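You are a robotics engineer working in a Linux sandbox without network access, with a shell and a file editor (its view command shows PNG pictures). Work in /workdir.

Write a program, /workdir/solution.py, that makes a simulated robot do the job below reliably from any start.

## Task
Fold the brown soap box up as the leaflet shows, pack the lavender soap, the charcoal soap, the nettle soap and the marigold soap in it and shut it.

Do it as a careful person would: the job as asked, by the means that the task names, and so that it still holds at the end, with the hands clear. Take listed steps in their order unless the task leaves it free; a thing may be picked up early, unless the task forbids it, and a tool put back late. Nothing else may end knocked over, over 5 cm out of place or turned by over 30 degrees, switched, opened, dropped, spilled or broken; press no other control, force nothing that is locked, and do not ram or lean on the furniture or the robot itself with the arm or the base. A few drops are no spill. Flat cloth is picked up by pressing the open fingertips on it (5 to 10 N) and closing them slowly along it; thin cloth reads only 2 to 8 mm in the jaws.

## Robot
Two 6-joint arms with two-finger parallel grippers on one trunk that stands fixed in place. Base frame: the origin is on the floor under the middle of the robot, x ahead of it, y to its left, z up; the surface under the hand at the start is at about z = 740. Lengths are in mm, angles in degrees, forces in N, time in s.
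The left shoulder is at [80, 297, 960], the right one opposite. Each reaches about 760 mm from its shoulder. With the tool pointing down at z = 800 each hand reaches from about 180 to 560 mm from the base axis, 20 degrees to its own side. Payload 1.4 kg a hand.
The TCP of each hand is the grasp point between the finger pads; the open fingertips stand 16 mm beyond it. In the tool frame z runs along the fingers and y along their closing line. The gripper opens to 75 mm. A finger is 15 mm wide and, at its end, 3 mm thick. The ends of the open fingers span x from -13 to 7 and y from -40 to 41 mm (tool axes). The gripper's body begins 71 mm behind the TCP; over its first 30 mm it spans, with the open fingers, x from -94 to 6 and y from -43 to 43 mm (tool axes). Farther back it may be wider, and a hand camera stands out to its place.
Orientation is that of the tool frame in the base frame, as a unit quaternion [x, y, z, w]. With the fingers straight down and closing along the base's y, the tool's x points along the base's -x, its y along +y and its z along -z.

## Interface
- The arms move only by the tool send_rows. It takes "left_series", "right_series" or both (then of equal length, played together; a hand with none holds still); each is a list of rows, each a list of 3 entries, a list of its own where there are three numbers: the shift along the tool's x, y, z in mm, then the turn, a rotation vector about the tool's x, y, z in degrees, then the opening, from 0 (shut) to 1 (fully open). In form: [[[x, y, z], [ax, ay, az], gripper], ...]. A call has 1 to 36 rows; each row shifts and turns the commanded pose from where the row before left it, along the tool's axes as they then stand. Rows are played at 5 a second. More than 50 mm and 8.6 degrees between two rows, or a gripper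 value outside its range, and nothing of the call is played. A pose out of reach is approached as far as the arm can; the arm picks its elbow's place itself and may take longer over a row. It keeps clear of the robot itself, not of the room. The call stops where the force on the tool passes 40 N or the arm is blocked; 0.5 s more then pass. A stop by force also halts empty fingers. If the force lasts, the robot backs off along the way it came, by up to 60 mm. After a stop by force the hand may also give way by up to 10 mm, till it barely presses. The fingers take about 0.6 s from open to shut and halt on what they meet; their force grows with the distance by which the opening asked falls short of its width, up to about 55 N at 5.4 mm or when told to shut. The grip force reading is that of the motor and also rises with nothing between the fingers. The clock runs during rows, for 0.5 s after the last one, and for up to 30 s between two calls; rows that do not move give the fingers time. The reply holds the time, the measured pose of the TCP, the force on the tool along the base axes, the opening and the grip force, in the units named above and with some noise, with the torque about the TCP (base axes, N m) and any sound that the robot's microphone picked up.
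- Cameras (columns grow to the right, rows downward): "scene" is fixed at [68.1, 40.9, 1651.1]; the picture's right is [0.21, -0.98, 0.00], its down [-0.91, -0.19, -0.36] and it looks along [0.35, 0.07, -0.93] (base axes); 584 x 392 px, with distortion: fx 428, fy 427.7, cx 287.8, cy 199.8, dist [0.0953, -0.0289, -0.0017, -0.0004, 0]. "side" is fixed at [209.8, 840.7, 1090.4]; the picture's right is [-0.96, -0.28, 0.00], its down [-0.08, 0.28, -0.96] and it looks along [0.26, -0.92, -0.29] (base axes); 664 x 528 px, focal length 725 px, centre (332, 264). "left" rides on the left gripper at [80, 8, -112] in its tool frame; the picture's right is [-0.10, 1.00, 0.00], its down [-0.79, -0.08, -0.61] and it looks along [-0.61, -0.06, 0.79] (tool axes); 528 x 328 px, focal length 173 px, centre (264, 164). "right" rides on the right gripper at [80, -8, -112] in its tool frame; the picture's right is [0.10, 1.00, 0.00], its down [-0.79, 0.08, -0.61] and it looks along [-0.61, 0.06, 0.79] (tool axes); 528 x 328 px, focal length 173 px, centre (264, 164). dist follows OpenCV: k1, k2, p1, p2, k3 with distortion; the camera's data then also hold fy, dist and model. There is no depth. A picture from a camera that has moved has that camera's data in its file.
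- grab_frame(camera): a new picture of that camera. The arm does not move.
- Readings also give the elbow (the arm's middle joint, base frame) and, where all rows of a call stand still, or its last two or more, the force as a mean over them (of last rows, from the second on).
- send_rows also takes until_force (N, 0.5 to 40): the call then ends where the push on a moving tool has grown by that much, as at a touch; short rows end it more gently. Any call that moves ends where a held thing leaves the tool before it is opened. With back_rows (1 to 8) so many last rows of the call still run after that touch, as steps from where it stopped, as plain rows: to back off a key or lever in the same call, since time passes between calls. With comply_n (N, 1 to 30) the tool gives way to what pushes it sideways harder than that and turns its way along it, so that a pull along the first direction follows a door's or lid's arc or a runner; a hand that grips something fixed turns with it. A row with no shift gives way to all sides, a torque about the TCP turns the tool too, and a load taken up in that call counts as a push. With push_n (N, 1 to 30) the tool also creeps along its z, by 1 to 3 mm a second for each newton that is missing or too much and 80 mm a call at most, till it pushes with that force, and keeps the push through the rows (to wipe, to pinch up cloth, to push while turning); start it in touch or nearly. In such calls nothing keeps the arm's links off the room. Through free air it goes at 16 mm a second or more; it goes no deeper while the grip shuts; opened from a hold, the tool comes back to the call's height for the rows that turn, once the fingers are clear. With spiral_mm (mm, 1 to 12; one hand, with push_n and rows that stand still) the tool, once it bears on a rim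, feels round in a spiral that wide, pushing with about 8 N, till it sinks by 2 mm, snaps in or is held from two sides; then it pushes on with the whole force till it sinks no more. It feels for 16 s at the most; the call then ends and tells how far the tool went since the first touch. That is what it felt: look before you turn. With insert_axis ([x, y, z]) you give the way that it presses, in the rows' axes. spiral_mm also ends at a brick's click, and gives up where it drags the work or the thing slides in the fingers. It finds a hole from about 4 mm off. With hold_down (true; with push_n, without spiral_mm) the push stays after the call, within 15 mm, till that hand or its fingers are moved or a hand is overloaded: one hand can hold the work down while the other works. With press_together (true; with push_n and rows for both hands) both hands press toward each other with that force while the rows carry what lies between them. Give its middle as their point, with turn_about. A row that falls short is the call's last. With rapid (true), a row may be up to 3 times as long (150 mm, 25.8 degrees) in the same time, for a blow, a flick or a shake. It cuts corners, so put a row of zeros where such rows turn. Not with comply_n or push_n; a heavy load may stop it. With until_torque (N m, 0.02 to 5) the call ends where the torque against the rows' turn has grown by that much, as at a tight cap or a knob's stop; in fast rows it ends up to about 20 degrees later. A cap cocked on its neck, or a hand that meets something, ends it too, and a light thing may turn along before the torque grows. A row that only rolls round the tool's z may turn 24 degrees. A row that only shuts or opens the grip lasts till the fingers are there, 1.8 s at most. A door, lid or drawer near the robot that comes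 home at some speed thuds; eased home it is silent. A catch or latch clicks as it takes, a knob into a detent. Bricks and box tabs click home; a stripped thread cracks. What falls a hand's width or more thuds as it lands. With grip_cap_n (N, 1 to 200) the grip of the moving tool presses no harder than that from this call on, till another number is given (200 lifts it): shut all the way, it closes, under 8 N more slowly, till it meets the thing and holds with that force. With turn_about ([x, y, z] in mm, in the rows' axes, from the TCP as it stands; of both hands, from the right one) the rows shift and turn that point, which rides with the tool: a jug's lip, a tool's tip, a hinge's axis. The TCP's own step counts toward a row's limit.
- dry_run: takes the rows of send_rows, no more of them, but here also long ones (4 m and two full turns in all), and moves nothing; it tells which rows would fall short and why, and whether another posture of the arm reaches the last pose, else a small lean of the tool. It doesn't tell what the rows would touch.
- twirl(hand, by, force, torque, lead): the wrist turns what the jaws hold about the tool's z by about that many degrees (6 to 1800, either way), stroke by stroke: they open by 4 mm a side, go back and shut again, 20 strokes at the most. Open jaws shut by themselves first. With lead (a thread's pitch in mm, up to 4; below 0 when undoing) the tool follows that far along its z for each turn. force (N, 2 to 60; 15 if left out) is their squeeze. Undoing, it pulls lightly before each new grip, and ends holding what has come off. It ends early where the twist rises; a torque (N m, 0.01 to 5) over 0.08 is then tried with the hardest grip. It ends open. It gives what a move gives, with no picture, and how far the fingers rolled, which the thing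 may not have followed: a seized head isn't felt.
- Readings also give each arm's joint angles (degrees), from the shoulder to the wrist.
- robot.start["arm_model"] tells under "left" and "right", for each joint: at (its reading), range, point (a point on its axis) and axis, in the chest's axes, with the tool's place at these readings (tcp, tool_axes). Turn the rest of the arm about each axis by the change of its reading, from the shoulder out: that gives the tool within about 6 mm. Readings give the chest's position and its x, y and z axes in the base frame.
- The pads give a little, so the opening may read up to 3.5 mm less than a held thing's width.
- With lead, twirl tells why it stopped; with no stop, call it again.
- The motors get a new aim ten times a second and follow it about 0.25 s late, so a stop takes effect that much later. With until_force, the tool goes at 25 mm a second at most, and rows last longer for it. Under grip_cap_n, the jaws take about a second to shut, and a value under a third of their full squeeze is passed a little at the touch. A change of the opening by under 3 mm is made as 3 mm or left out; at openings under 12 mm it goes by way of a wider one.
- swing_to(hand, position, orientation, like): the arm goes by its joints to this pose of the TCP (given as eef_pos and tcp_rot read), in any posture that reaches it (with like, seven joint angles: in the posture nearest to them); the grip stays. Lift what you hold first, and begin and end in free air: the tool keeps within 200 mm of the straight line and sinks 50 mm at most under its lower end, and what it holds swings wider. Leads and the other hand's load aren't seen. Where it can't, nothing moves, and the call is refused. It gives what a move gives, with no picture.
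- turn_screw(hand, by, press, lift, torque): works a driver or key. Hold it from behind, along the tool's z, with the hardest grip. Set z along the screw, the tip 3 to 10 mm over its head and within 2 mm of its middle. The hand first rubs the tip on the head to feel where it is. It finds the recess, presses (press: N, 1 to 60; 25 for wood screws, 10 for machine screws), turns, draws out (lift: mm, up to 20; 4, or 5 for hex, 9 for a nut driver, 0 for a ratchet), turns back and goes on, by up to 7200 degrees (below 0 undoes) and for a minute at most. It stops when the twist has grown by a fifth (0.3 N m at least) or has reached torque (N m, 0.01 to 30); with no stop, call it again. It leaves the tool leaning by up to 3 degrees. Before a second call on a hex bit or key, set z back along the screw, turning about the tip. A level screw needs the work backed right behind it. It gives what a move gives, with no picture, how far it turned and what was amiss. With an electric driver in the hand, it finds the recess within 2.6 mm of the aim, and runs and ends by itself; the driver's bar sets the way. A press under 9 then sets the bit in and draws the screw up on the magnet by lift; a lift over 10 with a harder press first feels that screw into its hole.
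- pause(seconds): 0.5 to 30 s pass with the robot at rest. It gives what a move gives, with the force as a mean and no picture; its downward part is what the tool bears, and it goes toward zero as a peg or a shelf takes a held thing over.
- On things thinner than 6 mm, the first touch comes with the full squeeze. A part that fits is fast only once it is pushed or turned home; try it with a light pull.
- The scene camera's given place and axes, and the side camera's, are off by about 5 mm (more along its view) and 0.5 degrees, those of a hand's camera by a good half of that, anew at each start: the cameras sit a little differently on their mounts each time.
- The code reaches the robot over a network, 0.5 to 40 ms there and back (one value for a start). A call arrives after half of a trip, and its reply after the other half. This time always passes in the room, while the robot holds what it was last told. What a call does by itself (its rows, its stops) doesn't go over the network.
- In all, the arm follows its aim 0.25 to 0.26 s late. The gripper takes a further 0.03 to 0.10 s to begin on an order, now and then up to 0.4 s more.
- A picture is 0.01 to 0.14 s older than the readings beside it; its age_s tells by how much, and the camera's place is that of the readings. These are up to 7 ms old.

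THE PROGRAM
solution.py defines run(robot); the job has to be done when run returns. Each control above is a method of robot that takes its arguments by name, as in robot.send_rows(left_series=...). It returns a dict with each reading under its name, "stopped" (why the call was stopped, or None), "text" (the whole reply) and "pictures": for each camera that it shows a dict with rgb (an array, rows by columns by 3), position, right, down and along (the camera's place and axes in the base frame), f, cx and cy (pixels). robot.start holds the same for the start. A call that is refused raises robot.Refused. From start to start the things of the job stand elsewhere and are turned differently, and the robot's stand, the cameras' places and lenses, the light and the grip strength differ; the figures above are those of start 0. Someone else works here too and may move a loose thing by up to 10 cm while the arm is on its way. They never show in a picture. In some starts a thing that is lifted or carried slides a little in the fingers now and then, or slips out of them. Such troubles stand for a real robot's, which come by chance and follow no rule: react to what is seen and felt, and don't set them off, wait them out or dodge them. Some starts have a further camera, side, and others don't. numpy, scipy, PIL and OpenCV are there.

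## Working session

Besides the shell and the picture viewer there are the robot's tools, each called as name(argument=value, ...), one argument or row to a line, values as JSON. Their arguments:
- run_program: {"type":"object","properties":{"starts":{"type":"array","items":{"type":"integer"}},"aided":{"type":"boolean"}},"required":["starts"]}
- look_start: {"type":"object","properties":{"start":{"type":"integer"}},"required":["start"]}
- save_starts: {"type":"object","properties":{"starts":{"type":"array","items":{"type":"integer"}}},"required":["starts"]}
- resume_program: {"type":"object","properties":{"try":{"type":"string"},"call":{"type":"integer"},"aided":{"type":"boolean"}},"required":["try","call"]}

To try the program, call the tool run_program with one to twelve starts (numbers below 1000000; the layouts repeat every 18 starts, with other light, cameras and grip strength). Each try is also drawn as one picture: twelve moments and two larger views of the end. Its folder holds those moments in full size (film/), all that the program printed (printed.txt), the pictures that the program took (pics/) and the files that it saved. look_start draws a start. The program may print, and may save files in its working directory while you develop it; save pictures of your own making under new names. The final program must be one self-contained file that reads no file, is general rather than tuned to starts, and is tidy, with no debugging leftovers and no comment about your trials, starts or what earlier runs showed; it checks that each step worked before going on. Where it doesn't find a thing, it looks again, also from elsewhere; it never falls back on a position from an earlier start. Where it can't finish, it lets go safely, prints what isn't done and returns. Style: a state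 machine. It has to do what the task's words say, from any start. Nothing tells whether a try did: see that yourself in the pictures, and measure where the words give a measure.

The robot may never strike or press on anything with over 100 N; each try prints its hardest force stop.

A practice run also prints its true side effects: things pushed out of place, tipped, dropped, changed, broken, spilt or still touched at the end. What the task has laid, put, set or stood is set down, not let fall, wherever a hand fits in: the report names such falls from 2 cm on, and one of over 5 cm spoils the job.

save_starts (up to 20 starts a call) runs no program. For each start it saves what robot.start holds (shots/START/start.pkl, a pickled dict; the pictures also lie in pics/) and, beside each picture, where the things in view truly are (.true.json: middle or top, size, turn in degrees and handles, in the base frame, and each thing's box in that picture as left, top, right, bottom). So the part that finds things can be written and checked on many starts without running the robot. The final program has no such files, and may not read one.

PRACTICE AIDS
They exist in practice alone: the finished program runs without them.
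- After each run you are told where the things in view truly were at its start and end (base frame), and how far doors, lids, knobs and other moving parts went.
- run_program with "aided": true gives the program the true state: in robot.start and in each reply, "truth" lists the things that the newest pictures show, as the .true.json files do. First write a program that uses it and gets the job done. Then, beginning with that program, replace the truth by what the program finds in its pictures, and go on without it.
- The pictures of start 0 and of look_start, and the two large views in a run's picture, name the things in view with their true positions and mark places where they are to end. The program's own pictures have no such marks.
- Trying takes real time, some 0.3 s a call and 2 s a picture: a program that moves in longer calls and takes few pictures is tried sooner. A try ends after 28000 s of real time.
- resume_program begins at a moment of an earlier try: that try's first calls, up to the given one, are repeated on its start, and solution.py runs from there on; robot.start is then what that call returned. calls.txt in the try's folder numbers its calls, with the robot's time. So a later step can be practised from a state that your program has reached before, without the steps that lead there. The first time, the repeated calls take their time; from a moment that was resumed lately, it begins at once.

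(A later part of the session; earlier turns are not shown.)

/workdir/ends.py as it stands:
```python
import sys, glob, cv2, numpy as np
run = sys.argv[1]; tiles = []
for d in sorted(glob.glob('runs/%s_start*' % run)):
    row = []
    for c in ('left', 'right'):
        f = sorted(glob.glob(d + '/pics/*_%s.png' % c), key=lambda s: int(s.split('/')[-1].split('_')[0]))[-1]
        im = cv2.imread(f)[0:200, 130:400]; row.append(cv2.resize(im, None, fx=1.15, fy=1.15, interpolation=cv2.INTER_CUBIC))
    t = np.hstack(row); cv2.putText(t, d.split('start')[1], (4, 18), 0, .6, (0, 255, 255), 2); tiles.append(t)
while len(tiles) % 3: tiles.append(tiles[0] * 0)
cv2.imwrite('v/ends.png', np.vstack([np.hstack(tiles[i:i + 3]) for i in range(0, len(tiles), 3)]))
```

```bash
cd /workdir
python3 ends.py 116; ls runs/116_start153/film; ls runs/116_start153/pics | grep png | grep scene | sed 's/_scene.png//' | sort -n | tr '\n' ' '
```

```text
00_0s.png
01_74s.png
02_249s.png
03_428s.png
04_583s.png
05_715s.png
06_869s.png
07_971s.png
08_1097s.png
09_1242s.png
10_1461s.png
11_1533s.png
000 002 024 047 049 050 071 078 127 174 188 213 237 259 281 300 315 331 347 365 392 428 443 457 458 484 485 509 510 533 534 557 558 588 618 638 659 660 672 692 707 728 749 770 792 814 835 856 877 898 919 939 961 981 1002 
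```

View /workdir/runs/116_start151/film.png

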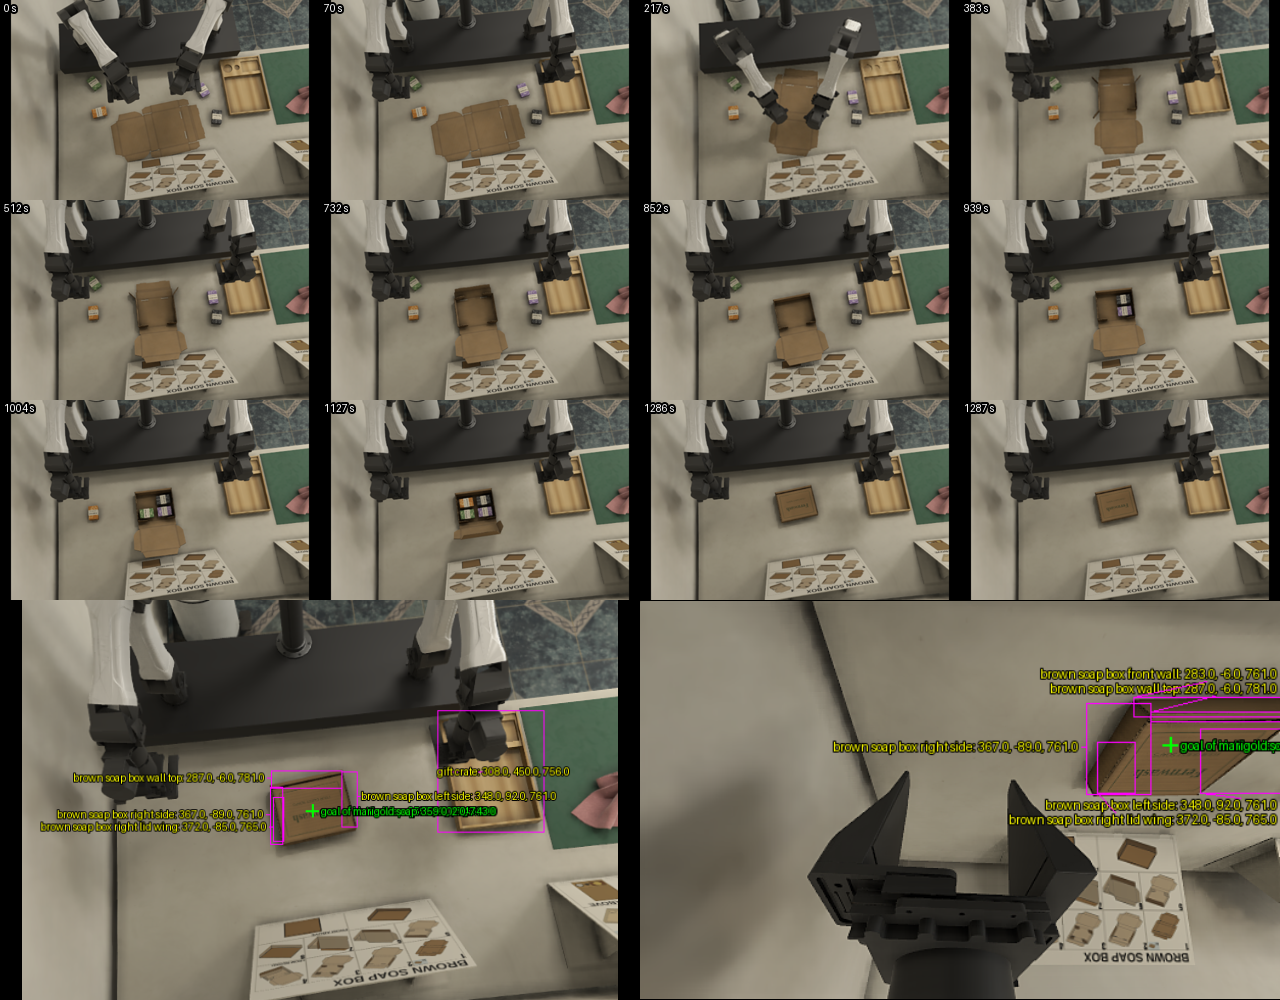

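View /workdir/runs/116_start153/film.png

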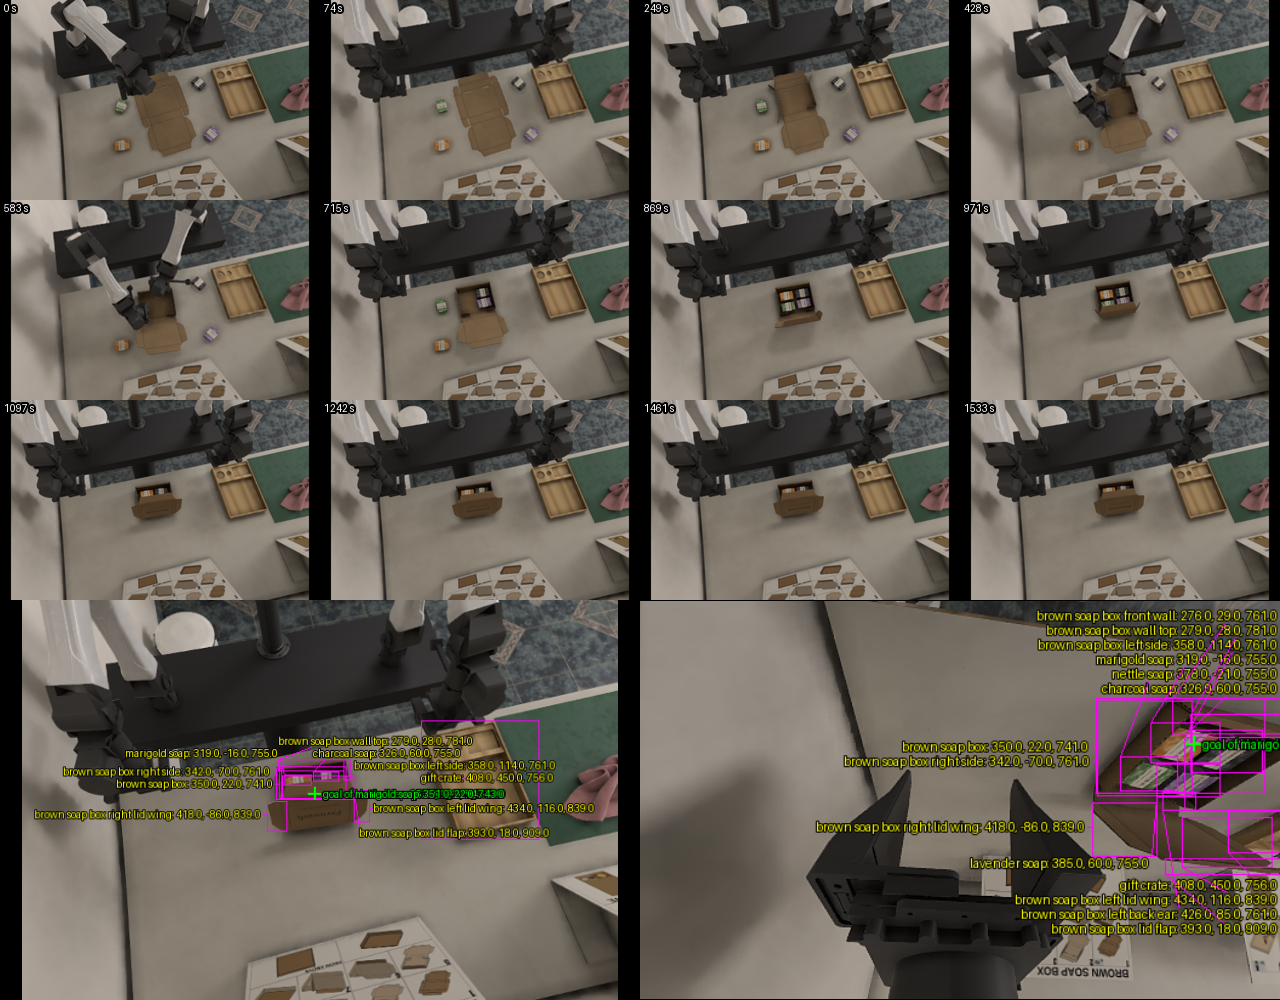

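```bash
cd /workdir; ls; wc -l solution.py src/*; diff -rq src old/src_115; ls runs | tail -30
```

```text
__pycache__
dev.py
e.py
ends.py
fin.sh
lab.py
last.sh
maps.py
mk.sh
mont.py
old
out.txt
outs.sh
ov.py
pics
replay.py
runs
shots
show.py
solution.py
src
start0
sub.py
tab.py
tc.py
te.py
ts.py
tt.py
v
vb.sh
verb.txt
  2333 solution.py
   127 src/a_geom.py
   169 src/b_arm.py
   110 src/c_view.py
   181 src/d_box.py
   113 src/d_soap.py
   195 src/d_track.py
   222 src/e_rig.py
   179 src/f_setup.py
   397 src/g_fold.py
   169 src/h_soap.py
   235 src/i_shut.py
   237 src/j_main.py
   181 src/y_dev.py
  4848 total
109_start131
110_start123
111_start123
112_start123
113_start123
114_start131
115_start132
115_start133
115_start134
115_start135
115_start136
115_start137
115_start138
115_start139
115_start140
115_start141
115_start142
115_start143
116_start144
116_start145
116_start146
116_start147
116_start148
116_start149
116_start150
116_start151
116_start152
116_start153
116_start154
116_start155
```

View /workdir/v/ends.png

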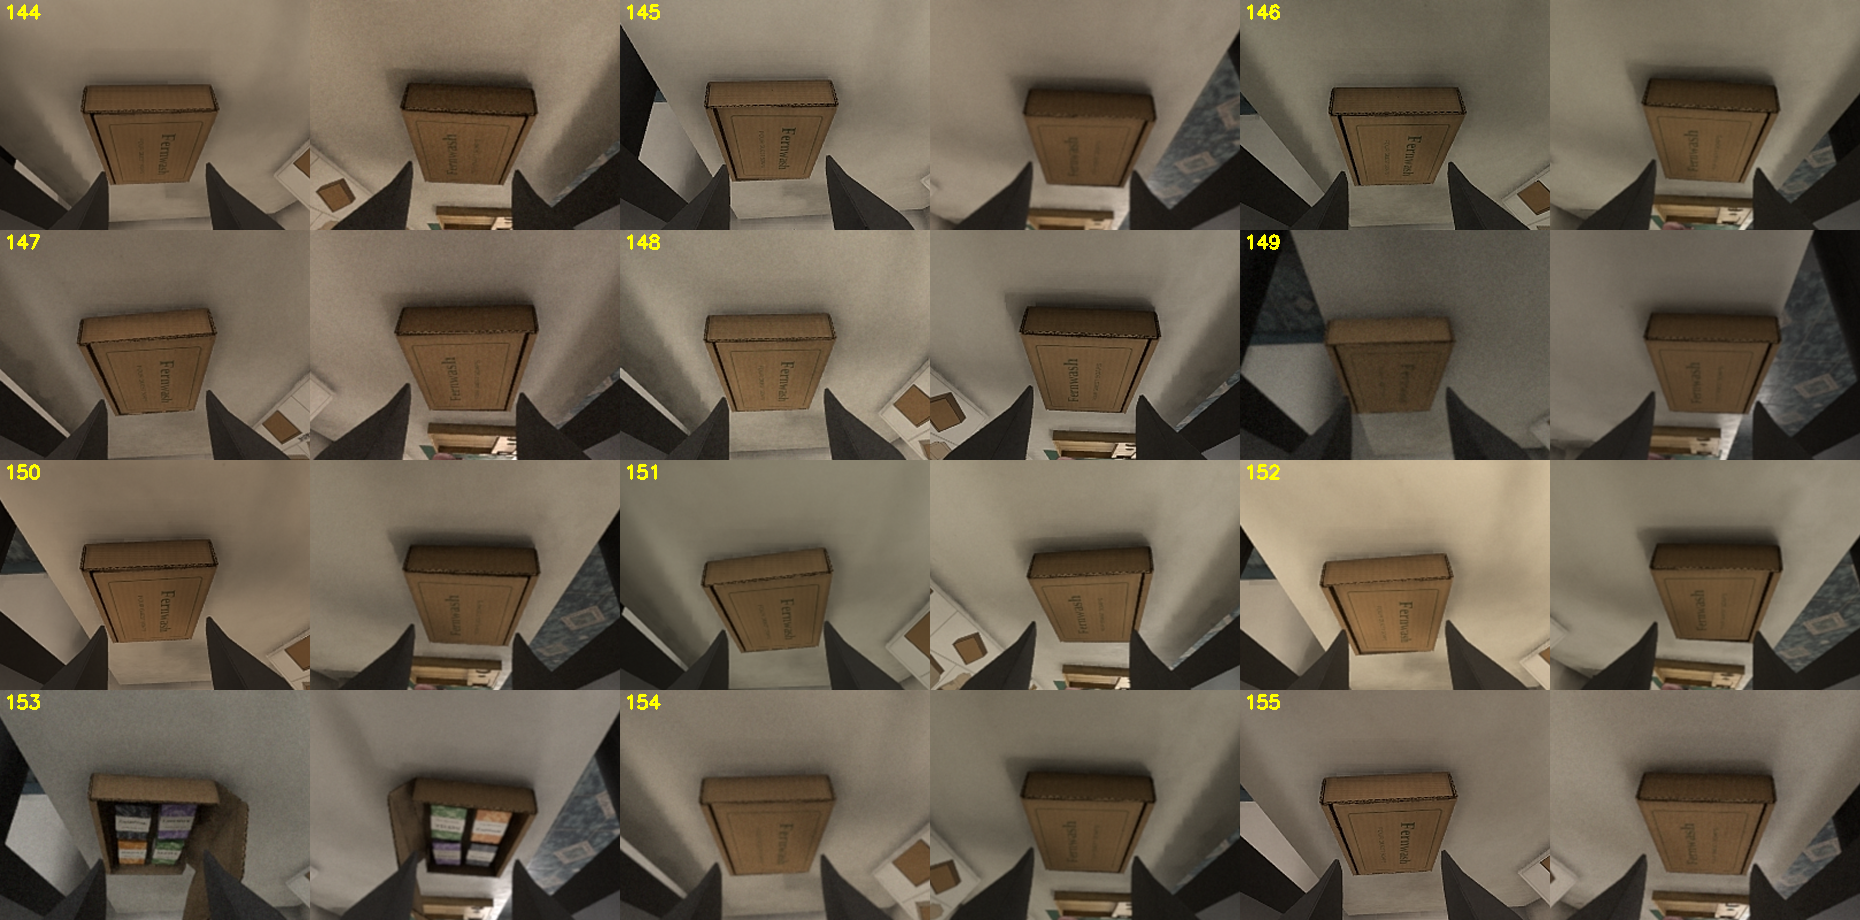

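```bash
cd /workdir; cat src/i_shut.py; cat src/j_main.py
```

```text
# ---------------------------------------------------------------- shutting the lid

FLAP_LENGTH = BLANK[:, 0].max() - FLAP_U
LID_LOOSE = {"back": (20, 95), "lid": (0, 100), "flap": (-20, 110), "left wing": (20, 110), "right wing": (20, 110)}


def from_side(side, slant):
    """The tool's rotation, on the flat blank, that pinches a panel of the lid from beside it."""
    return rot([0, 90, 0]) @ orient(-90 * side, slant)


def scoop(rig, arm, rise, radius, v, behind=-2, slant=60):
    """The open fingers astride the lid's side edge, the lid standing at rise degrees."""
    R = yaw(rig.box.heading) @ rot([0, np.interp(rise, (60, 88), (14, 0)), 0]) @ orient(-90 * arm.side, slant)
    return Aim(rig.box.at((END_U + radius * cos(rise) - behind, arm.side * v, radius * sin(rise))), R, OPENING)


def fold_flap(rig):
    """One hand holds the front wall; the other stands the lid up and turns the tuck flap over."""
    arm, holder = rig.hands()
    s, R = arm.side, from_side(arm.side, 60)
    rig.unsure = {"back": (10, 95), "lid": (-10, 70), "flap": (-10, 110)}

    def on_wall(z, gap=None, force=0):
        return rig.on_box((3.4 - END_U, -60 * s, z), 90 * s, 20, 0, gap, force=(0, 0, -force))

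    def aim(back, lid, flap, gap=None, out=0):
        return rig.on_panel("flap", {"back": back, "lid": lid, "flap": flap},
                            vec(FLAP_U + 11, 42 * s, CARD / 2) - out * R[:, 2], R, gap)

    rig.swing({holder: [on_wall(80, 30)]})
    rig.move(holder, on_wall(24))
    rig.settle(holder)
    rig.pinch(holder)
    rig.move(holder, on_wall(24, 0, 10))
    rise = lid_rise(rig.box) + 4
    rig.swing({arm: [scoop(rig, arm, rise, 110, 170).shifted(50 * UP, OPENING)]})
    rig.move(arm, *[scoop(rig, arm, *way) for way in ((rise, 110, 160), (rise, 110, 101), (65, 115, 98, 15),
                                                     (88, 135, 90, 32), (88, 185, 70, 32), (88, 188, 42, 32))])
    rig.settle(arm)
    rig.move(arm, aim(80, 8, 0, 8).trimmed(arm.aim.trim), step=8)
    rig.pinch(arm)
    for way in ((65, 10, 35), (50, 10, 75), (38, 8, 110), (32, 8, 124)):
        rig.move(arm, aim(*way))
    rig.move(arm, aim(36, 7, 90), aim(40, 6, 62), turn=4)
    rig.grip(24, arm)
    rig.move(arm, aim(40, 6, 62, 24, 110))
    rig.move(holder, on_wall(24))
    rig.grip(30, holder)
    rig.box.folds.update({"back": 40, "lid": 4, "flap": 60})
    rig.lift(arm, holder)


def fold_wing(rig, arm):
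    """One hand bears on a soap; the other pinches a wing, creases the lid by it if need be, and turns it in."""
    s, holder, name, R = arm.side, rig.other(arm), arm.name + " wing", from_side(arm.side, 68)
    rise, lid = lid_rise(rig.box) + 4, rig.box.folds["lid"] + 2
    rig.unsure = {"back": (10, 95), "lid": (-10, 70), "flap": (20, 100), name: (-10, 110)}

    def on_soap(z, force=0):
        return rig.on_box((-24, -48 * s, z), 30 * s, 26, 31 * s, 0, force=(0, 0, -force))

    def aim(back, lid, wing=0, gap=None, out=0, force=0):
        return rig.on_panel(name, {"back": back, "lid": lid, name: wing}, vec(182, 93 * s, CARD / 2) - out * R[:, 2], R,
                            gap, force * vec(sin(back), 0, -cos(back)))

    rig.swing({holder: [on_soap(90)], arm: [scoop(rig, arm, rise, 108, 170).shifted(40 * UP, OPENING)]})
    rig.move(holder, on_soap(29), on_soap(27, 20), step=15)
    rig.move(arm, *[scoop(rig, arm, *way) for way in ((rise, 108, 160), (rise, 108, 101), (70, 108, 96, 30, 68))])
    rig.settle(arm)
    rig.move(arm, aim(74 - lid, lid, 0, 8).trimmed(arm.aim.trim), step=8)
    rig.settle(arm)
    rig.pinch(arm)
    if lid < 22:
        for back, lid, force in ((70, 22, 3), (58, 38, 4), (50, 50, 4), (46, 57, 3), (47, 30, 0)):
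            rig.move(arm, aim(back, lid, force=force))
    for angles in ((20, 40, 60), (80, 100, 114), (95, 75, 55)):
        rig.move(arm, *[aim(74 - lid, lid, wing) for wing in angles])
    rig.move(arm, aim(42, lid, 55))
    rig.grip(20, arm)
    rig.move(arm, aim(42, lid, 55, 20, 60))
    rig.box.folds.update({"back": 42, "lid": lid, name: 55})
    rig.lift(holder)
    rig.park()


def lower_lid(rig):
    """The backs of both hands' fingers lay the wings in and carry the lid down by them, to between the side walls."""
    folds = dict(rig.box.folds)
    back, lid, low = folds["back"], folds["lid"], 76 + 3 * min(rig.tries("lower"), 1)
    rig.unsure = LID_LOOSE

    def aim(arm, back, lid, wing=None, squeeze=0, off=0, lead=0):
        s, name = arm.side, arm.name + " wing"
        place = rig.on_panel(name, {"back": back, "lid": lid, name: wing or folds[name]}, vec(222, 104 * s, -3 - off),
                             np.eye(3)).place
        force = -lead * sin(back + lid), -s * squeeze, lead * cos(back + lid)
        pitch, roll = (np.interp(back + lid, (70, 130), ends) for ends in ((24, 0), (20, 14)))
        return rig.on_box(rig.box.local(place), 0, pitch, -roll * s, 0, (0, 0, TIP - 6), force)

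    rig.swing({arm: [aim(arm, back, lid, off=22).shifted(vec(0, 30 * arm.side, 20), 0)] for arm in rig.arms})
    rig.together(lambda arm: [aim(arm, back, lid, off=13)], 15)
    rig.settle(*rig.arms)
    ways = [(back + 2, lid + 1, 75, 2, 1), (back + 4, lid + 2, 92, 4.5), (55, max(30, lid), 94, 5.5),
            (68, 40, 94, 6.5, 0, 0.5), (80, 50, 94, 7.5, 0, 0.7), (85, 60, 93, 8, 0, 1), (86, low - 6, 93, 8, 0, 1),
            (86, low, 93, 8, 0, 1)]
    rig.trace({arm: [aim(arm, *way) for way in ways] for arm in rig.arms}, 3)
    rig.together(lambda arm: [aim(arm, 86, low, 90, 3, 0, 0.5), aim(arm, 86, low, 90, off=4)], 8)
    rig.together(lambda arm: [aim(arm, 86, low, 90, off=25)], 12)
    rig.box.folds.update({"back": 86, "lid": 70, "left wing": 87, "right wing": 87})
    rig.lift(*rig.arms)


def lid_slope(box):
    return 180 - box.folds["back"] - box.folds["lid"]


def on_flap(box, radius=FLAP_LENGTH):
    """u and z of the tuck flap, so far from its crease."""
    turn, shift = box.frames()["flap"]
    return box.local(turn @ vec(FLAP_U + radius, 0, CARD / 2) + shift)[::2]


def at_flap(rig, arm, u, z, lean, push=0, up=0):
    """The shut fingertips at the front of the box, leaning so as to reach in under the lid."""
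    for less in range(0, 31, 3):
        aim = rig.on_box((u, 22 * arm.side, z), -90 * arm.side, 24, (lean - less) * arm.side, 0, force=(push, 0, up))
        if arm.clear(arm.command(aim)):
            break
    return aim


def lift_lid(rig):
    """Raises a lid that has come down too far with its flap outside, by a fingertip under the flap's edge."""
    arm = rig.hands()[0]
    (edge, height), top = on_flap(rig.box), 61 + 3 * min(rig.tries("lift"), 2)
    rig.unsure = LID_LOOSE
    rig.swing({arm: [at_flap(rig, arm, edge - 13, height + 55, 12)]})
    rig.move(arm, at_flap(rig, arm, edge - 13, height - 14, 12), step=15)
    rig.settle(arm)
    ways = (-82, height - 14, 32, 1.5), (-80, max(48, height - 10), 32, 1.5, 2), (-78, top, 32, 1, 1)
    rig.move(arm, *[at_flap(rig, arm, *way) for way in ways], step=8)
    rig.move(arm, at_flap(rig, arm, -100, top, 12), step=15)
    rig.box.folds["lid"] = 70
    rig.lift(arm)


def on_lid(rig, arm, radius, slope, force=0, pull=0, up=0):
    """The shut fingertips on the lid, so far from its hinge."""
    place = END_U + 8 - radius * cos(slope), 22 * arm.side, 44.5 + radius * sin(slope) + up
    return rig.on_box(place, 0, 6, -28 * arm.side, 0, force=(-pull, 0, -force))


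def enter_box(rig, arm, holder):
    """While the holder bears on the lid's hinge, a fingertip turns the flap in and goes down behind the front wall."""
    slope, crease = lid_slope(rig.box), on_flap(rig.box, 0)
    first = rig.box.folds["flap"] - slope
    last = max(first + 15, np.degrees(np.arccos(np.clip((crease[0] + 54) / FLAP_LENGTH, 0, 0.5))))

    def at_edge(share, push=0, off=0):
        droop = first + share * (last - first)
        (u, z), lean = crease - FLAP_LENGTH * vec(cos(droop), sin(droop)), np.interp(droop, (35, 75), (5, 25))
        return at_flap(rig, arm, u - (25 - lean) / 5 - off, max(z - 10, 55), lean, push, push / 5)

    rig.swing({holder: [on_lid(rig, holder, 27, slope, up=55)]})
    rig.move(holder, on_lid(rig, holder, 27, slope, up=8))
    rig.swing({arm: [at_edge(0, off=12).shifted(50 * UP, 0)]})
    rig.move(arm, at_edge(0, off=12), step=15)
    rig.settle(arm, holder, within=1.5)
    for share in (0, 0.3, 0.55, 0.8, 1, 1):
        rig.play({holder: holder.rows([on_lid(rig, holder, 27, slope, 4 + 5 * share, 2 + 3 * share)], 6),
                  arm: arm.rows([at_edge(share, 1 + 3.5 * share).trimmed(arm.corrected(3))], 10)})
    for u in (-54, -47):
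        rig.trace({arm: [at_flap(rig, arm, u, 54, 25, 4)]}, 3, 8)
        for z in (45, 39, 35):
            rig.move(arm, at_flap(rig, arm, u, z, 25, 4, -2), step=6)
            if rig.fingertip(arm)[2] > z + 7.5:
                break
        if rig.fingertip(arm)[2] < 42:
            return True
    return False


def tuck_flap(rig):
    """Presses the lid down so that its flap slides into the box along a finger of the other hand."""
    (arm, holder), slope = rig.hands(), lid_slope(rig.box)
    rig.unsure = LID_LOOSE

    def slope_now():
        u, _, z = rig.fingertip(holder)
        return bearing(END_U + 8 - u, z - 44.5)

    tucked = enter_box(rig, arm, holder)
    if tucked:
        rig.move(arm, at_flap(rig, arm, -58, 35, 25, 1.5, -1.5))
        rig.move(holder, holder.aim.shifted(0 * UP), holder.aim.shifted(14 * UP), on_lid(rig, holder, 80, slope, up=12))
        for force in (3, 6, 9, 12, 15):
            rig.move(holder, on_lid(rig, holder, 80, 9, force), step=6)
            if slope_now() < 9:
                break
        tucked = slope_now() < 12.5
        rig.move(holder, on_lid(rig, holder, 80, slope_now(), 6 * tucked))
        rig.move(arm, at_flap(rig, arm, -59, 38, 25), step=15)
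    rig.move(arm, at_flap(rig, arm, -68, 55, 25), at_flap(rig, arm, -90, 72, 15), step=12)
    if tucked:
        rig.move(holder, on_lid(rig, holder, 80, 0.5, 4), step=6)
        rig.box.folds.update({"back": 89, "lid": 90, "flap": 90})
    rig.lift(arm, holder)


def is_covered(rig):
    """Whether only card is to be seen from above where the soaps lie."""
    view = rig.overview()
    top = rig.box.at([(u, v, 42) for u in range(-50, 61, 5) for v in range(-75, 76, 5)])
    return (sample(view.cardness(), view.project(top)) > 0).mean() > 0.7


def press_lid(rig):
    """Presses the lid's front down level with the walls."""
    arm = rig.hands()[0]
    rig.unsure = {"lid": (60, 100)}

    def aim(z, force=0):
        return rig.on_box((-45, 0, z), -45 * arm.side, 10, 0, 0, force=(0, 0, -force))

    rig.swing({arm: [aim(110)]})
    rig.move(arm, aim(70))
    rig.settle(arm)
    for force in (0, 2, 4, 6, 9):
        rig.move(arm, aim(44, force), step=8)
        if rig.fingertip(arm)[2] < 45:
            break
    rig.lift(arm)


# ---------------------------------------------------------------- the states
# Each state looks at what is known, does one thing about it and comes round again to check that,
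# or names the next state.

def locate_soaps(rig):
    """Finds all four soaps: from above, and where that does not show them, with the hand cameras."""
    views = [rig.overview()]
    found = find_soaps(rig, views, FLAT)
    for x, y in ((None, None), (400, 230), (470, 120), (330, 120)):
        for arm in rig.arms:
            if len(found) < len(SOAP_NAMES):
                if x:
                    rig.swing({arm: [Aim((x, y * arm.side, TABLE + 190), orient(-25 * arm.side, 35), OPENING)]})
                    rig.rest()
                views += [rig.look(arm), rig.overview()]
                found = {**find_soaps(rig, views[-2:], FLAT), **found}
                rig.park(arm)
    if len(found) < len(SOAP_NAMES):
        found = {**find_soaps(rig, views, ON_EDGE), **found}
    if len(found) < len(SOAP_NAMES):
        raise Trouble("not all soaps are to be seen")
    rig.soaps = found


def on_station(rig, x):
    """Whether the box stands at x on its lane; if not, takes it there."""
    box = rig.box
    overreaching = lid_rise(box) < 6 and box.outline()[:, 0].max() > rig.room[1] + 10
    if (abs(box.pose - (x, rig.lane, 0)) < (16, 22, 6)).all() and not overreaching:
        return True
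    shift_box(rig, x)
    rig.inspect()
    return False


def surveying(rig):
    survey(rig)
    locate_soaps(rig)
    rig.table |= raster([soap.outline(20) for soap in rig.soaps.values()])
    rig.lane = choose_lane(rig)
    return clearing


def clearing(rig):
    for soap in in_the_way(rig, rig.lane):
        put_aside(rig, soap)
        locate_soaps(rig)
        return clearing
    rig.inspect()
    return turning


def turning(rig):
    if abs(rig.box.heading) <= SKEW:
        return raising_sides
    turn_blank(rig)
    rig.inspect()
    return turning


def raising_sides(rig):
    for arm in rig.arms:
        if rig.box.folds[arm.name + " side"] < 76:
            raise_side(rig, arm)
            rig.inspect()
            return raising_sides
    return folding_back_ears


def folding_back_ears(rig):
    for arm in rig.arms:
        if rig.box.folds[arm.name + " back ear"] < 78:
            if on_station(rig, stations(rig)[0]):
                fold_ear(rig, arm, 1)
                rig.inspect()
            return folding_back_ears
    return easing_back


def easing_back(rig):
    if lid_rise(rig.box) > 26:
        return folding_front_ears
    if lid_rise(rig.box) > 6:
        raise_back(rig)
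        rig.inspect()
    elif on_station(rig, stations(rig)[0]):
        tip_tray(rig)
        rig.inspect()
        if lid_rise(rig.box) < 4:  # the flap may have been caught under the leaflet
            rig.room = rig.room[0], max(rig.box.outline()[:, 0].max() - 15, rig.room[0] + 455)
    return easing_back


def folding_front_ears(rig):
    for arm in rig.arms:
        if rig.box.folds[arm.name + " front ear"] < 72:
            if on_station(rig, stations(rig)[1]):
                fold_ear(rig, arm, -1)
                rig.inspect()
            return folding_front_ears
    return raising_front


def raising_front(rig):
    if not on_station(rig, stations(rig)[1]):
        return raising_front
    if sum(front_folds(rig.box)) < 38:
        pry_front(rig)
        rig.inspect()
    if sum(front_folds(rig.box)) < 25:
        return raising_front
    knead_front(rig)
    rig.inspect()
    return rolling_front


def rolling_front(rig):
    if front_is_locked(rig.box):
        return seating_front
    front, bend = front_folds(rig.box)
    if front < 29 or bend < 22:
        return raising_front
    if on_station(rig, stations(rig)[1]):
        roll_front(rig)
        rig.inspect()
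    return rolling_front


def seating_front(rig):
    seat_front(rig)
    rig.inspect()
    if not front_is_locked(rig.box):
        return rolling_front
    tray = [name for name in PANELS if name.split()[-1] in ("front", "top", "inner", "side", "ear")]
    rig.box.folds.update(dict.fromkeys(tray, 89.5))
    rig.box.fixed.update(tray)
    return packing


def packing(rig):
    if not on_station(rig, stations(rig)[2]):
        return packing
    locate_soaps(rig)
    loose = [rig.soaps[name] for name in SOAP_NAMES if not is_packed(rig, rig.soaps[name])]
    if not loose:
        return folding_flap
    pack_soap(rig, loose[0])
    rig.inspect()
    return packing


def folding_flap(rig):
    if rig.box.folds["flap"] > 42:
        return folding_wings
    if on_station(rig, stations(rig)[2]):
        fold_flap(rig)
        rig.inspect()
    return folding_flap


def folding_wings(rig):
    for arm in rig.arms:
        if rig.box.folds[arm.name + " wing"] < 40:
            if on_station(rig, stations(rig)[2]):
                fold_wing(rig, arm)
                rig.inspect()
            return folding_wings
    return lowering_lid


def lowering_lid(rig):
    if lid_slope(rig.box) < 40:
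        return tucking
    if on_station(rig, stations(rig)[2]):
        lower_lid(rig)
        rig.inspect()
    return lowering_lid


def tucking(rig):
    slope, inside = lid_slope(rig.box), on_flap(rig.box)[0] > -70 and lid_slope(rig.box) < 13
    if slope > 40:
        return lowering_lid
    if not is_covered(rig):
        rig.box.folds.update({"back": 42, "lid": 35, "left wing": 58, "right wing": 58})
        rig.unsure = LID_LOOSE
    elif inside and slope < 3:
        return None
    elif inside:
        press_lid(rig)
    elif slope < 18:
        lift_lid(rig)
    else:
        tuck_flap(rig)
    rig.inspect()
    return tucking


STATES = (surveying, clearing, turning, raising_sides, folding_back_ears, easing_back, folding_front_ears,
          raising_front, rolling_front, seating_front, packing, folding_flap, folding_wings, lowering_lid, tucking)
PATIENCE = 18  # how often a state may come round


def title(state):
    return state.__name__.replace("_", " ")


def recover(rig):
    """After a step has gone wrong: lets go, and looks at what has become of the box."""
    for _ in range(3):
        try:
            rig.let_go()
            if rig.lane is not None:
                rig.inspect()
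            return
        except (Trouble, ValueError, rig.robot.Refused) as trouble:
            print("Trouble while letting go:", trouble)


def run(robot):
    """Every state, and every recovery, ends with the hands empty and clear of the box."""
    rig, state, visits = Rig(robot), surveying, dict.fromkeys(STATES, 0)
    while state:
        visits[state] += 1
        if visits[state] > PATIENCE:
            print("Not done:", ", ".join(title(later) for later in STATES[STATES.index(state):]))
            return
        try:
            state, before = state(rig), state
            rig.troubles *= state is before
        except (Trouble, ValueError, robot.Refused) as trouble:
            rig.troubles += 1
            print("Trouble in %s: %s" % (title(state), str(trouble).split(" (the")[0]))
            recover(rig)
    print("The box is folded, packed and shut.")
```

```bash
cd /workdir; cat runs/116_start153/printed.txt | head -80; ls runs/116_start153; ls runs/116_start153/pics | grep png | awk -F_ '$1>560 && $1<760' | tr '\n' ' '; cat src/d_track.py
```

```text
Not done: lowering lid, tucking
calls.txt
film
film.png
pics
printed.txt
solution.py
584_left.png 585_right.png 588_scene.png 615_left.png 616_right.png 618_scene.png 635_left.png 636_right.png 638_scene.png 656_left.png 657_right.png 659_scene.png 660_scene.png 669_left.png 670_right.png 672_scene.png 689_left.png 690_right.png 692_scene.png 704_left.png 705_right.png 707_scene.png 725_left.png 726_right.png 728_scene.png 746_left.png 747_right.png 749_scene.png 

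# ---------------------------------------------------------------- following the box in pictures

def panel_map():
    """Which panel each square millimetre of the flat blank belongs to."""
    labels = np.full((500, 300), -1, np.int8)
    for index, (_, outline, _, _) in enumerate(PANELS.values()):
        cv2.fillPoly(labels, [np.int32((outline + MAP_ORIGIN - 0.5)[:, ::-1] * 16)], index, shift=4)
    return labels


def panel_rims():
    """Points on the panels' rims: their panel, place, direction and outward normal, and whether card is cut there."""
    parts = []
    for index, (_, outline, _, _) in enumerate(PANELS.values()):
        points, along, outward = rim(outline, RIM_SPACING)
        beyond = np.int32(points + 1.8 * outward)[:, :2] + MAP_ORIGIN
        cut = PANEL_MAP[beyond[:, 0], beyond[:, 1]] < 0
        parts.append((np.full(len(points), index), points + UP * CARD / 2, along, outward, cut))
    return [np.concatenate(column) for column in zip(*parts)]


MAP_ORIGIN, RIM_SPACING = np.array([190, 150]), 7.0
PANEL_MAP = panel_map()
RIM_PANEL, RIM_POINT, RIM_ALONG, RIM_OUTWARD, RIM_CUT = panel_rims()
CORNER_PANEL = np.concatenate([np.full(len(panel[1]), index) for index, panel in enumerate(PANELS.values())])
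CORNER_POINT = np.pad(np.concatenate([panel[1] for panel in PANELS.values()]), ((0, 0), (0, 1))) + UP * CARD / 2


def placed(box):
    """The panels' turns and shifts, and their corners in the base frame."""
    frames = box.frames()
    turns, shifts = (np.array([frames[name][part] for name in PANELS]) for part in (0, 1))
    return turns, shifts, np.einsum("nij,nj->ni", turns[CORNER_PANEL], CORNER_POINT) + shifts[CORNER_PANEL]


class Evidence:
    """What a view has to say on where card is and where its edges run."""

    def __init__(self, view):
        self.view = view
        dark = (view.grey < 0.45) & (view.warm < 0.25)
        dark[:view.height // 3] = False
        fingers = cv2.dilate(cv2.medianBlur(np.uint8(dark), 5), np.ones((7, 7), np.uint8)) > 0
        card = np.clip(np.minimum(view.warm - 0.27, 1.1 - view.warm) / 0.12, -1, 1)
        card = np.minimum(card, np.clip((0.22 - abs(view.green)) / 0.05, -1, 1))
        self.card = np.float32(card * ~fingers * np.clip(view.grey / 0.2 - 0.3, 0, 1))

        def slopes(image):
            return [cv2.Sobel(np.float32(image), cv2.CV_32F, *order) / 8 for order in ((1, 0), (0, 1))]

        wx, wy = slopes(cv2.GaussianBlur(np.clip(view.warm, 0, 0.6), (0, 0), 0.9))
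        gx, gy = slopes(np.log(view.grey + 0.1))
        grain = [cv2.GaussianBlur(part, (0, 0), 1.1) for part in (gx * gx - gy * gy, 2 * gx * gy)]
        self.maps = np.dstack([wx, wy, *grain]) * np.float32(~fingers)[..., None]

    def shape(self, corners):
        """The pixels that the panels with these corners cover."""
        pixels = np.int32(np.clip(self.view.project(corners), -2000, 2000) * 16)
        mask = np.zeros(self.card.shape, np.uint8)
        for polygon in np.split(pixels, np.flatnonzero(np.diff(CORNER_PANEL)) + 1):
            cv2.fillPoly(mask, [polygon], 1, shift=4)
        return mask

    def cover(self, corners):
        """How much more card than other things lies under the panels."""
        mask = self.shape(corners)
        return cv2.mean(self.card, mask)[0] * cv2.countNonZero(mask)

    def share(self, box):
        """The part of the box's shape that shows card."""
        return cv2.mean(np.uint8(self.card > 0.2), self.shape(placed(box)[2]))[0]

    def search(self, box):
        """For each of several headings, the place on the whole table that suits the box's shape best."""
        xs, ys = np.arange(-120, 1000, 6.0), np.arange(-720, 720, 6.0)
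        card = self.view.plan(self.card, xs, ys, TABLE + 15)
        corners = box.local(placed(box)[2])
        for heading in box.heading + np.arange(-90, 91, 15):
            outline = cv2.convexHull(np.int32((corners @ yaw(heading).T)[:, 1::-1] / 6 + 50))
            shape = cv2.fillPoly(np.zeros((101, 101), np.float32), [outline], 1)
            score = cv2.matchTemplate(card, 2 * shape - cv2.dilate(shape, np.ones((7, 7))), cv2.TM_CCORR)
            i, j = np.unravel_index(score.argmax(), score.shape)
            yield xs[i + 50], ys[j + 50], heading

    def edges(self, turns, shifts, points, along, outward, across):
        """The length of the panels' visible rims that lies on edges of the picture."""
        view = self.view
        eye = np.einsum("pji,pj->pi", turns, view.position - shifts)[:, None]
        rays = (points + outward - view.position) @ turns
        share = (CARD / 2 - eye[..., 2]) / (rays[..., 2] + 1e-9)
        cells = np.int32(np.clip(eye[..., :2] + share[..., None] * rays[..., :2] + MAP_ORIGIN, 0, (499, 299)))
        hit = PANEL_MAP[cells[..., 0], cells[..., 1]] == np.arange(len(turns))[:, None]
        seen = ~(hit & (share > 0) & (share < 1 - 3.5 / np.linalg.norm(points - view.position, axis=1))).any(0)
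        middle, ahead, beyond, face = view.project((points + [0 * along, along, outward, across])[:, seen])
        length = np.linalg.norm(ahead - middle, axis=1) + 1e-9
        normal = (ahead - middle)[:, ::-1] * [-1, 1] / length[:, None]
        normal *= np.sign(((beyond - middle) * normal).sum(1))[:, None]
        brink = middle + normal * abs(((face - middle) * normal).sum(1))[:, None] * CARD / 2

        def at(image, pixels):
            return cv2.remap(image, np.float32(pixels[None]), None, cv2.INTER_LINEAR)[0]

        (x, y), grain = normal.T, at(self.maps, middle)[:, 2:]
        outline = np.clip(-(at(self.maps, brink)[:, :2] * normal).sum(1) / 0.13, 0, 1.3)
        line = np.sqrt(np.clip(grain[:, 0] * (x * x - y * y) + grain[:, 1] * 2 * x * y, 0, None))
        line = np.tanh(line / 0.08) * np.clip(at(self.card, middle - 3 * normal) + 0.5, 0, 1)
        strength = np.maximum(outline, 0.7 * line) - np.where(RIM_CUT[seen], 0.2, 0.12)
        return (strength * np.minimum(length, 1.2) * view.shows(middle)).sum() * RIM_SPACING


def likeness(box, evidence):
    """How well a box fits the pictures."""
    turns, shifts, corners = placed(box)
    turn = turns[RIM_PANEL]
    points, along, outward = (np.einsum("nij,nj->ni", turn, x) for x in (RIM_POINT, RIM_ALONG, RIM_OUTWARD))
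    points += shifts[RIM_PANEL]
    return sum(0.15 * part.cover(corners) + part.edges(turns, shifts, points, along, outward, turn[..., 2])
               for part in evidence)


def flap_in_wall(box):
    """Whether the tuck flap would have to pass through the finished front wall."""
    turn, shift = box.frames()["flap"]
    u, _, z = box.local([turn @ vec(FLAP_U + d, 0, CARD / 2) + shift for d in range(0, 33, 4)]).T
    return ((abs(u + 71) < 3) & (z < 36)).any()


def track(box, views, unsure):
    """Fits the box's place and folds to the views; unsure gives the ranges of the folds that may have changed much."""
    names = ["x", "y", "heading"] + [name for name in PANELS if name not in box.fixed]
    expected = np.r_[box.pose, [box.folds[name] for name in names[3:]]]
    doubt = np.array([40, 40, 15] + [25 if name in unsure else 5 for name in names[3:]])
    evidence, scores = [Evidence(view) for view in views], {}

    def put(state):
        box.x, box.y, box.heading = state[:3]
        box.folds.update(zip(names[3:], state[3:]))

    def score(state):
        key = state.round(2).tobytes()
        if key not in scores:
            put(state)
            scores[key] = likeness(box, evidence) - 6 * np.log1p(((state - expected) / doubt) ** 2).sum()
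            scores[key] -= 300 * ("front" in box.fixed and flap_in_wall(box))
        return scores[key] if 150 < state[0] < 700 and abs(state[1]) < 400 else -np.inf

    def unit(**amounts):
        return np.array([amounts.get(name, 0.0) for name in names])

    def climb(state, moves, steps):
        for step in steps:
            for move in moves:
                for sign in (1, -1):
                    while score(state + sign * step * move) > score(state):
                        state = state + sign * step * move
        return state

    def sweep(state, step, *group):
        places = [names.index(name) for name in group if name in unsure]
        ranges = [np.arange(*unsure[names[i]], step / (2 if names[i] in ("back", "lid") else 1)) for i in places]
        grid = np.array(np.meshgrid(*ranges)).reshape(len(places), -1).T
        trials = np.tile(state, (len(grid) + 1, 1))
        trials[1:, places] = grid
        return max(trials, key=score)

    def refold(state, pairs):
        for pair in pairs:
            if set(pair) <= set(unsure):
                state = climb(sweep(state, 9, *pair), [unit(**{name: 1}) for name in pair], (3,))
        for name in names:
            if name in unsure:
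                state = sweep(state, 4, name)
        return state

    slides = [unit(x=1), unit(y=1), unit(heading=0.4), unit(y=1, heading=-0.4), unit(y=1, heading=0.4)]
    bends = [unit(**{name: 2}) for name in names[3:]] + [unit(**{a: 2, b: -2}) for a, b in CHAINS] + [
        unit(**{a: 2, b: -3}) for a, b in CHAINS]
    state = max(climb(refold(expected, ()), slides, (4, 2)), climb(expected, slides, (32, 16, 8, 4, 2)), key=score)
    put(state)
    if np.linalg.norm(state[:3] - expected[:3]) > 25 or evidence[-1].share(box) < 0.45:
        starts = [np.r_[pose, expected[3:]] for pose in evidence[-1].search(box)]
        state = max([state] + [climb(start, slides, (16, 8, 4, 2)) for start in starts], key=score)
    state = climb(refold(np.r_[state[:3], expected[3:]], CHAINS), slides, (4, 2))
    state = refold(state, CHAINS)
    for step in (2, 1, 0.5):
        state = climb(climb(state, slides, (2 * step, step)), bends, (max(step, 1),))
    put(state)
    if evidence[-1].share(box) < 0.3:
        put(expected)
        raise Trouble("the box is not to be seen")


CHAINS = [("front", "top"), ("top", "inner"), ("back", "lid"), ("lid", "flap")]
```

```bash
cd /workdir; python3 - <<'E'
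import cv2, numpy as np, glob
d='runs/116_start153/pics/'
rows=[]
for l,r,s in ((584,585,588),(615,616,618),(635,636,638),(656,657,659),(669,670,672),(689,690,692),(704,705,707),(725,726,728)):
    a=cv2.imread(d+f'{l:03d}_left.png')[20:328,100:430]; b=cv2.imread(d+f'{r:03d}_right.png')[20:328,100:430]
    c=cv2.imread(d+f'{s:03d}_scene.png')
    c=cv2.resize(c[60:250,170:380],None,fx=308/190,fy=308/190)
    row=np.hstack([a,b,c[:308]])
    row=np.clip(row*1.4,0,255).astype(np.uint8)
    cv2.putText(row,str(s),(5,20),0,0.7,(0,255,255),2)
    rows.append(row)
cv2.imwrite('v/m.png',np.vstack([np.hstack(rows[i:i+2]) for i in range(0,8,2)]))
E
sed -n '540,780p' runs/116_start153/calls.txt | cut -c1-110 | grep -n grab | head -40; cat replay.py
```

```text
5:544 816.9 s grab_frame
6:545 817.0 s grab_frame
8:547 819.8 s grab_frame
34:573 865.8 s grab_frame
35:574 865.8 s grab_frame
37:576 868.6 s grab_frame
54:593 906.7 s grab_frame
55:594 906.7 s grab_frame
57:596 909.5 s grab_frame
75:614 939.8 s grab_frame
76:615 939.8 s grab_frame
78:617 942.6 s grab_frame
79:618 953.9 s grab_frame
88:627 968.2 s grab_frame
89:628 968.2 s grab_frame
91:630 971.0 s grab_frame
108:647 1003.8 s grab_frame
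109:648 1003.9 s grab_frame
111:650 1006.6 s grab_frame
123:662 1033.1 s grab_frame
124:663 1033.2 s grab_frame
126:665 1036.2 s grab_frame
144:683 1058.0 s grab_frame
145:684 1058.0 s grab_frame
147:686 1060.8 s grab_frame
165:704 1093.8 s grab_frame
166:705 1093.9 s grab_frame
168:707 1096.7 s grab_frame
186:725 1131.0 s grab_frame
187:726 1131.1 s grab_frame
189:728 1134.1 s grab_frame
208:747 1167.2 s grab_frame
209:748 1167.2 s grab_frame
211:750 1170.0 s grab_frame
230:769 1204.2 s grab_frame
231:770 1204.3 s grab_frame
233:772 1207.1 s grab_frame
"""Offline replay of the survey from the saved pictures of a run of the final program."""
import json, glob, os, numpy as np, cv2, importlib.util
def load_solution(path='/workdir/solution.py'):
    spec = importlib.util.spec_from_file_location('S', path); S = importlib.util.module_from_spec(spec); spec.loader.exec_module(S); return S
def pic(path):
    d = json.load(open(path[:-4] + '.json')); d['rgb'] = cv2.imread(path)[..., ::-1].copy(); return d
def pics(run):
    return [(int(os.path.basename(p).split('_')[0]), os.path.basename(p).split('_')[1][:-4], p) for p in sorted(glob.glob('/workdir/runs/%s/pics/*.png' % run), key=lambda p: (int(os.path.basename(p).split('_')[0]), p))]
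import pickle
class Fake:
    class Refused(Exception): pass
    def __init__(s, run, start):
        s.start = pickle.load(open('/workdir/shots/%d/start.pkl' % start, 'rb')); s.queue = [p for p in pics(run) if p[0] > 0]
    def grab_frame(s, camera):
        n, cam, path = s.queue.pop(0); assert cam == camera, (n, cam, camera); s.n = n; return {'pictures': {camera: pic(path)}}
    def dry_run(s, **k): return {'text': 'every row is in reach'}
def surveyed(S, run, start):
    rig = S.Rig(Fake(run, start))
    rig.swing = lambda ways: [setattr(a, 'motor_pose', S.forward(a.side, a.command(w[-1]))) for a, w in ways.items()]; rig.rest = lambda *a: None
    S.surveying(rig); return rig
def draw(S, rig, extra=()):
    im = np.zeros((len(S.XS), len(S.YS), 3), np.uint8); im[rig.table] = 150; im[S.needed_table(rig, rig.lane)] //= 2
    im[S.raster([rig.box.outline()])] = (40, 90, 140)
    for s in rig.soaps.values(): im[S.raster([s.outline()])] = (0, 255, 0)
    for s in extra: im[S.raster([s.outline()])] = (0, 0, 255)
    return cv2.resize(im[::-1, ::-1], None, fx=4, fy=4, interpolation=0)
def make_keep(S, run, start, call, state, scene_n, pose, folds, unsure, fixed=()):
    """keep.pkl for resuming a run of the final program right after an inspection."""
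    import copy
    rig = surveyed(S, run, start); G = S.__dict__; src = open('/workdir/src/y_dev.py').read()
    exec(src[src.index('def dump'):src.index('def undump')], G)
    T = json.load(open('/workdir/shots/%d/pics/000_scene.true.json' % start)); T = [t for t in T['things'] if t['name'] == 'brown soap box'][0] if 'things' in T else None
    rig.off = (S.vec(T['centre'][0], T['centre'][1], S.wrap(T['yaw'] + 90)) if T else rig.box.pose), rig.box.pose
    P = pics(run); i = [k for k, p in enumerate(P) if p[0] == scene_n][0]
    views = [S.View(pic(p), rig.scene if c == 'scene' else rig.arms[c == 'right'].camera(pic(p))) for n, c, p in P[i - 2:i + 1]]
    rig.box.x, rig.box.y, rig.box.heading = pose; rig.box.folds.update(folds); rig.box.fixed.update(fixed)
    S.track(rig.box, views, unsure); print(rig.box.pose.round(1), {k: round(v) for k, v in rig.box.folds.items()})
    for arm in rig.arms:
        arm.aim = rig.aside(arm); arm.motor_pose = arm.sent = S.forward(arm.side, arm.command(arm.aim)); arm.gap = 75.0
    d = {k: v for k, v in rig.__dict__.items() if k not in ('robot', 'reply', 'swing', 'rest')}
    path = '/workdir/runs/%s/keep.pkl' % run; K = pickle.load(open(path, 'rb')) if os.path.exists(path) else {}
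    K[call] = pickle.dumps(dict(n=call, T={}, when={}, d=G['dump'](d), state=state)); pickle.dump(K, open(path, 'wb')); return rig, views
```

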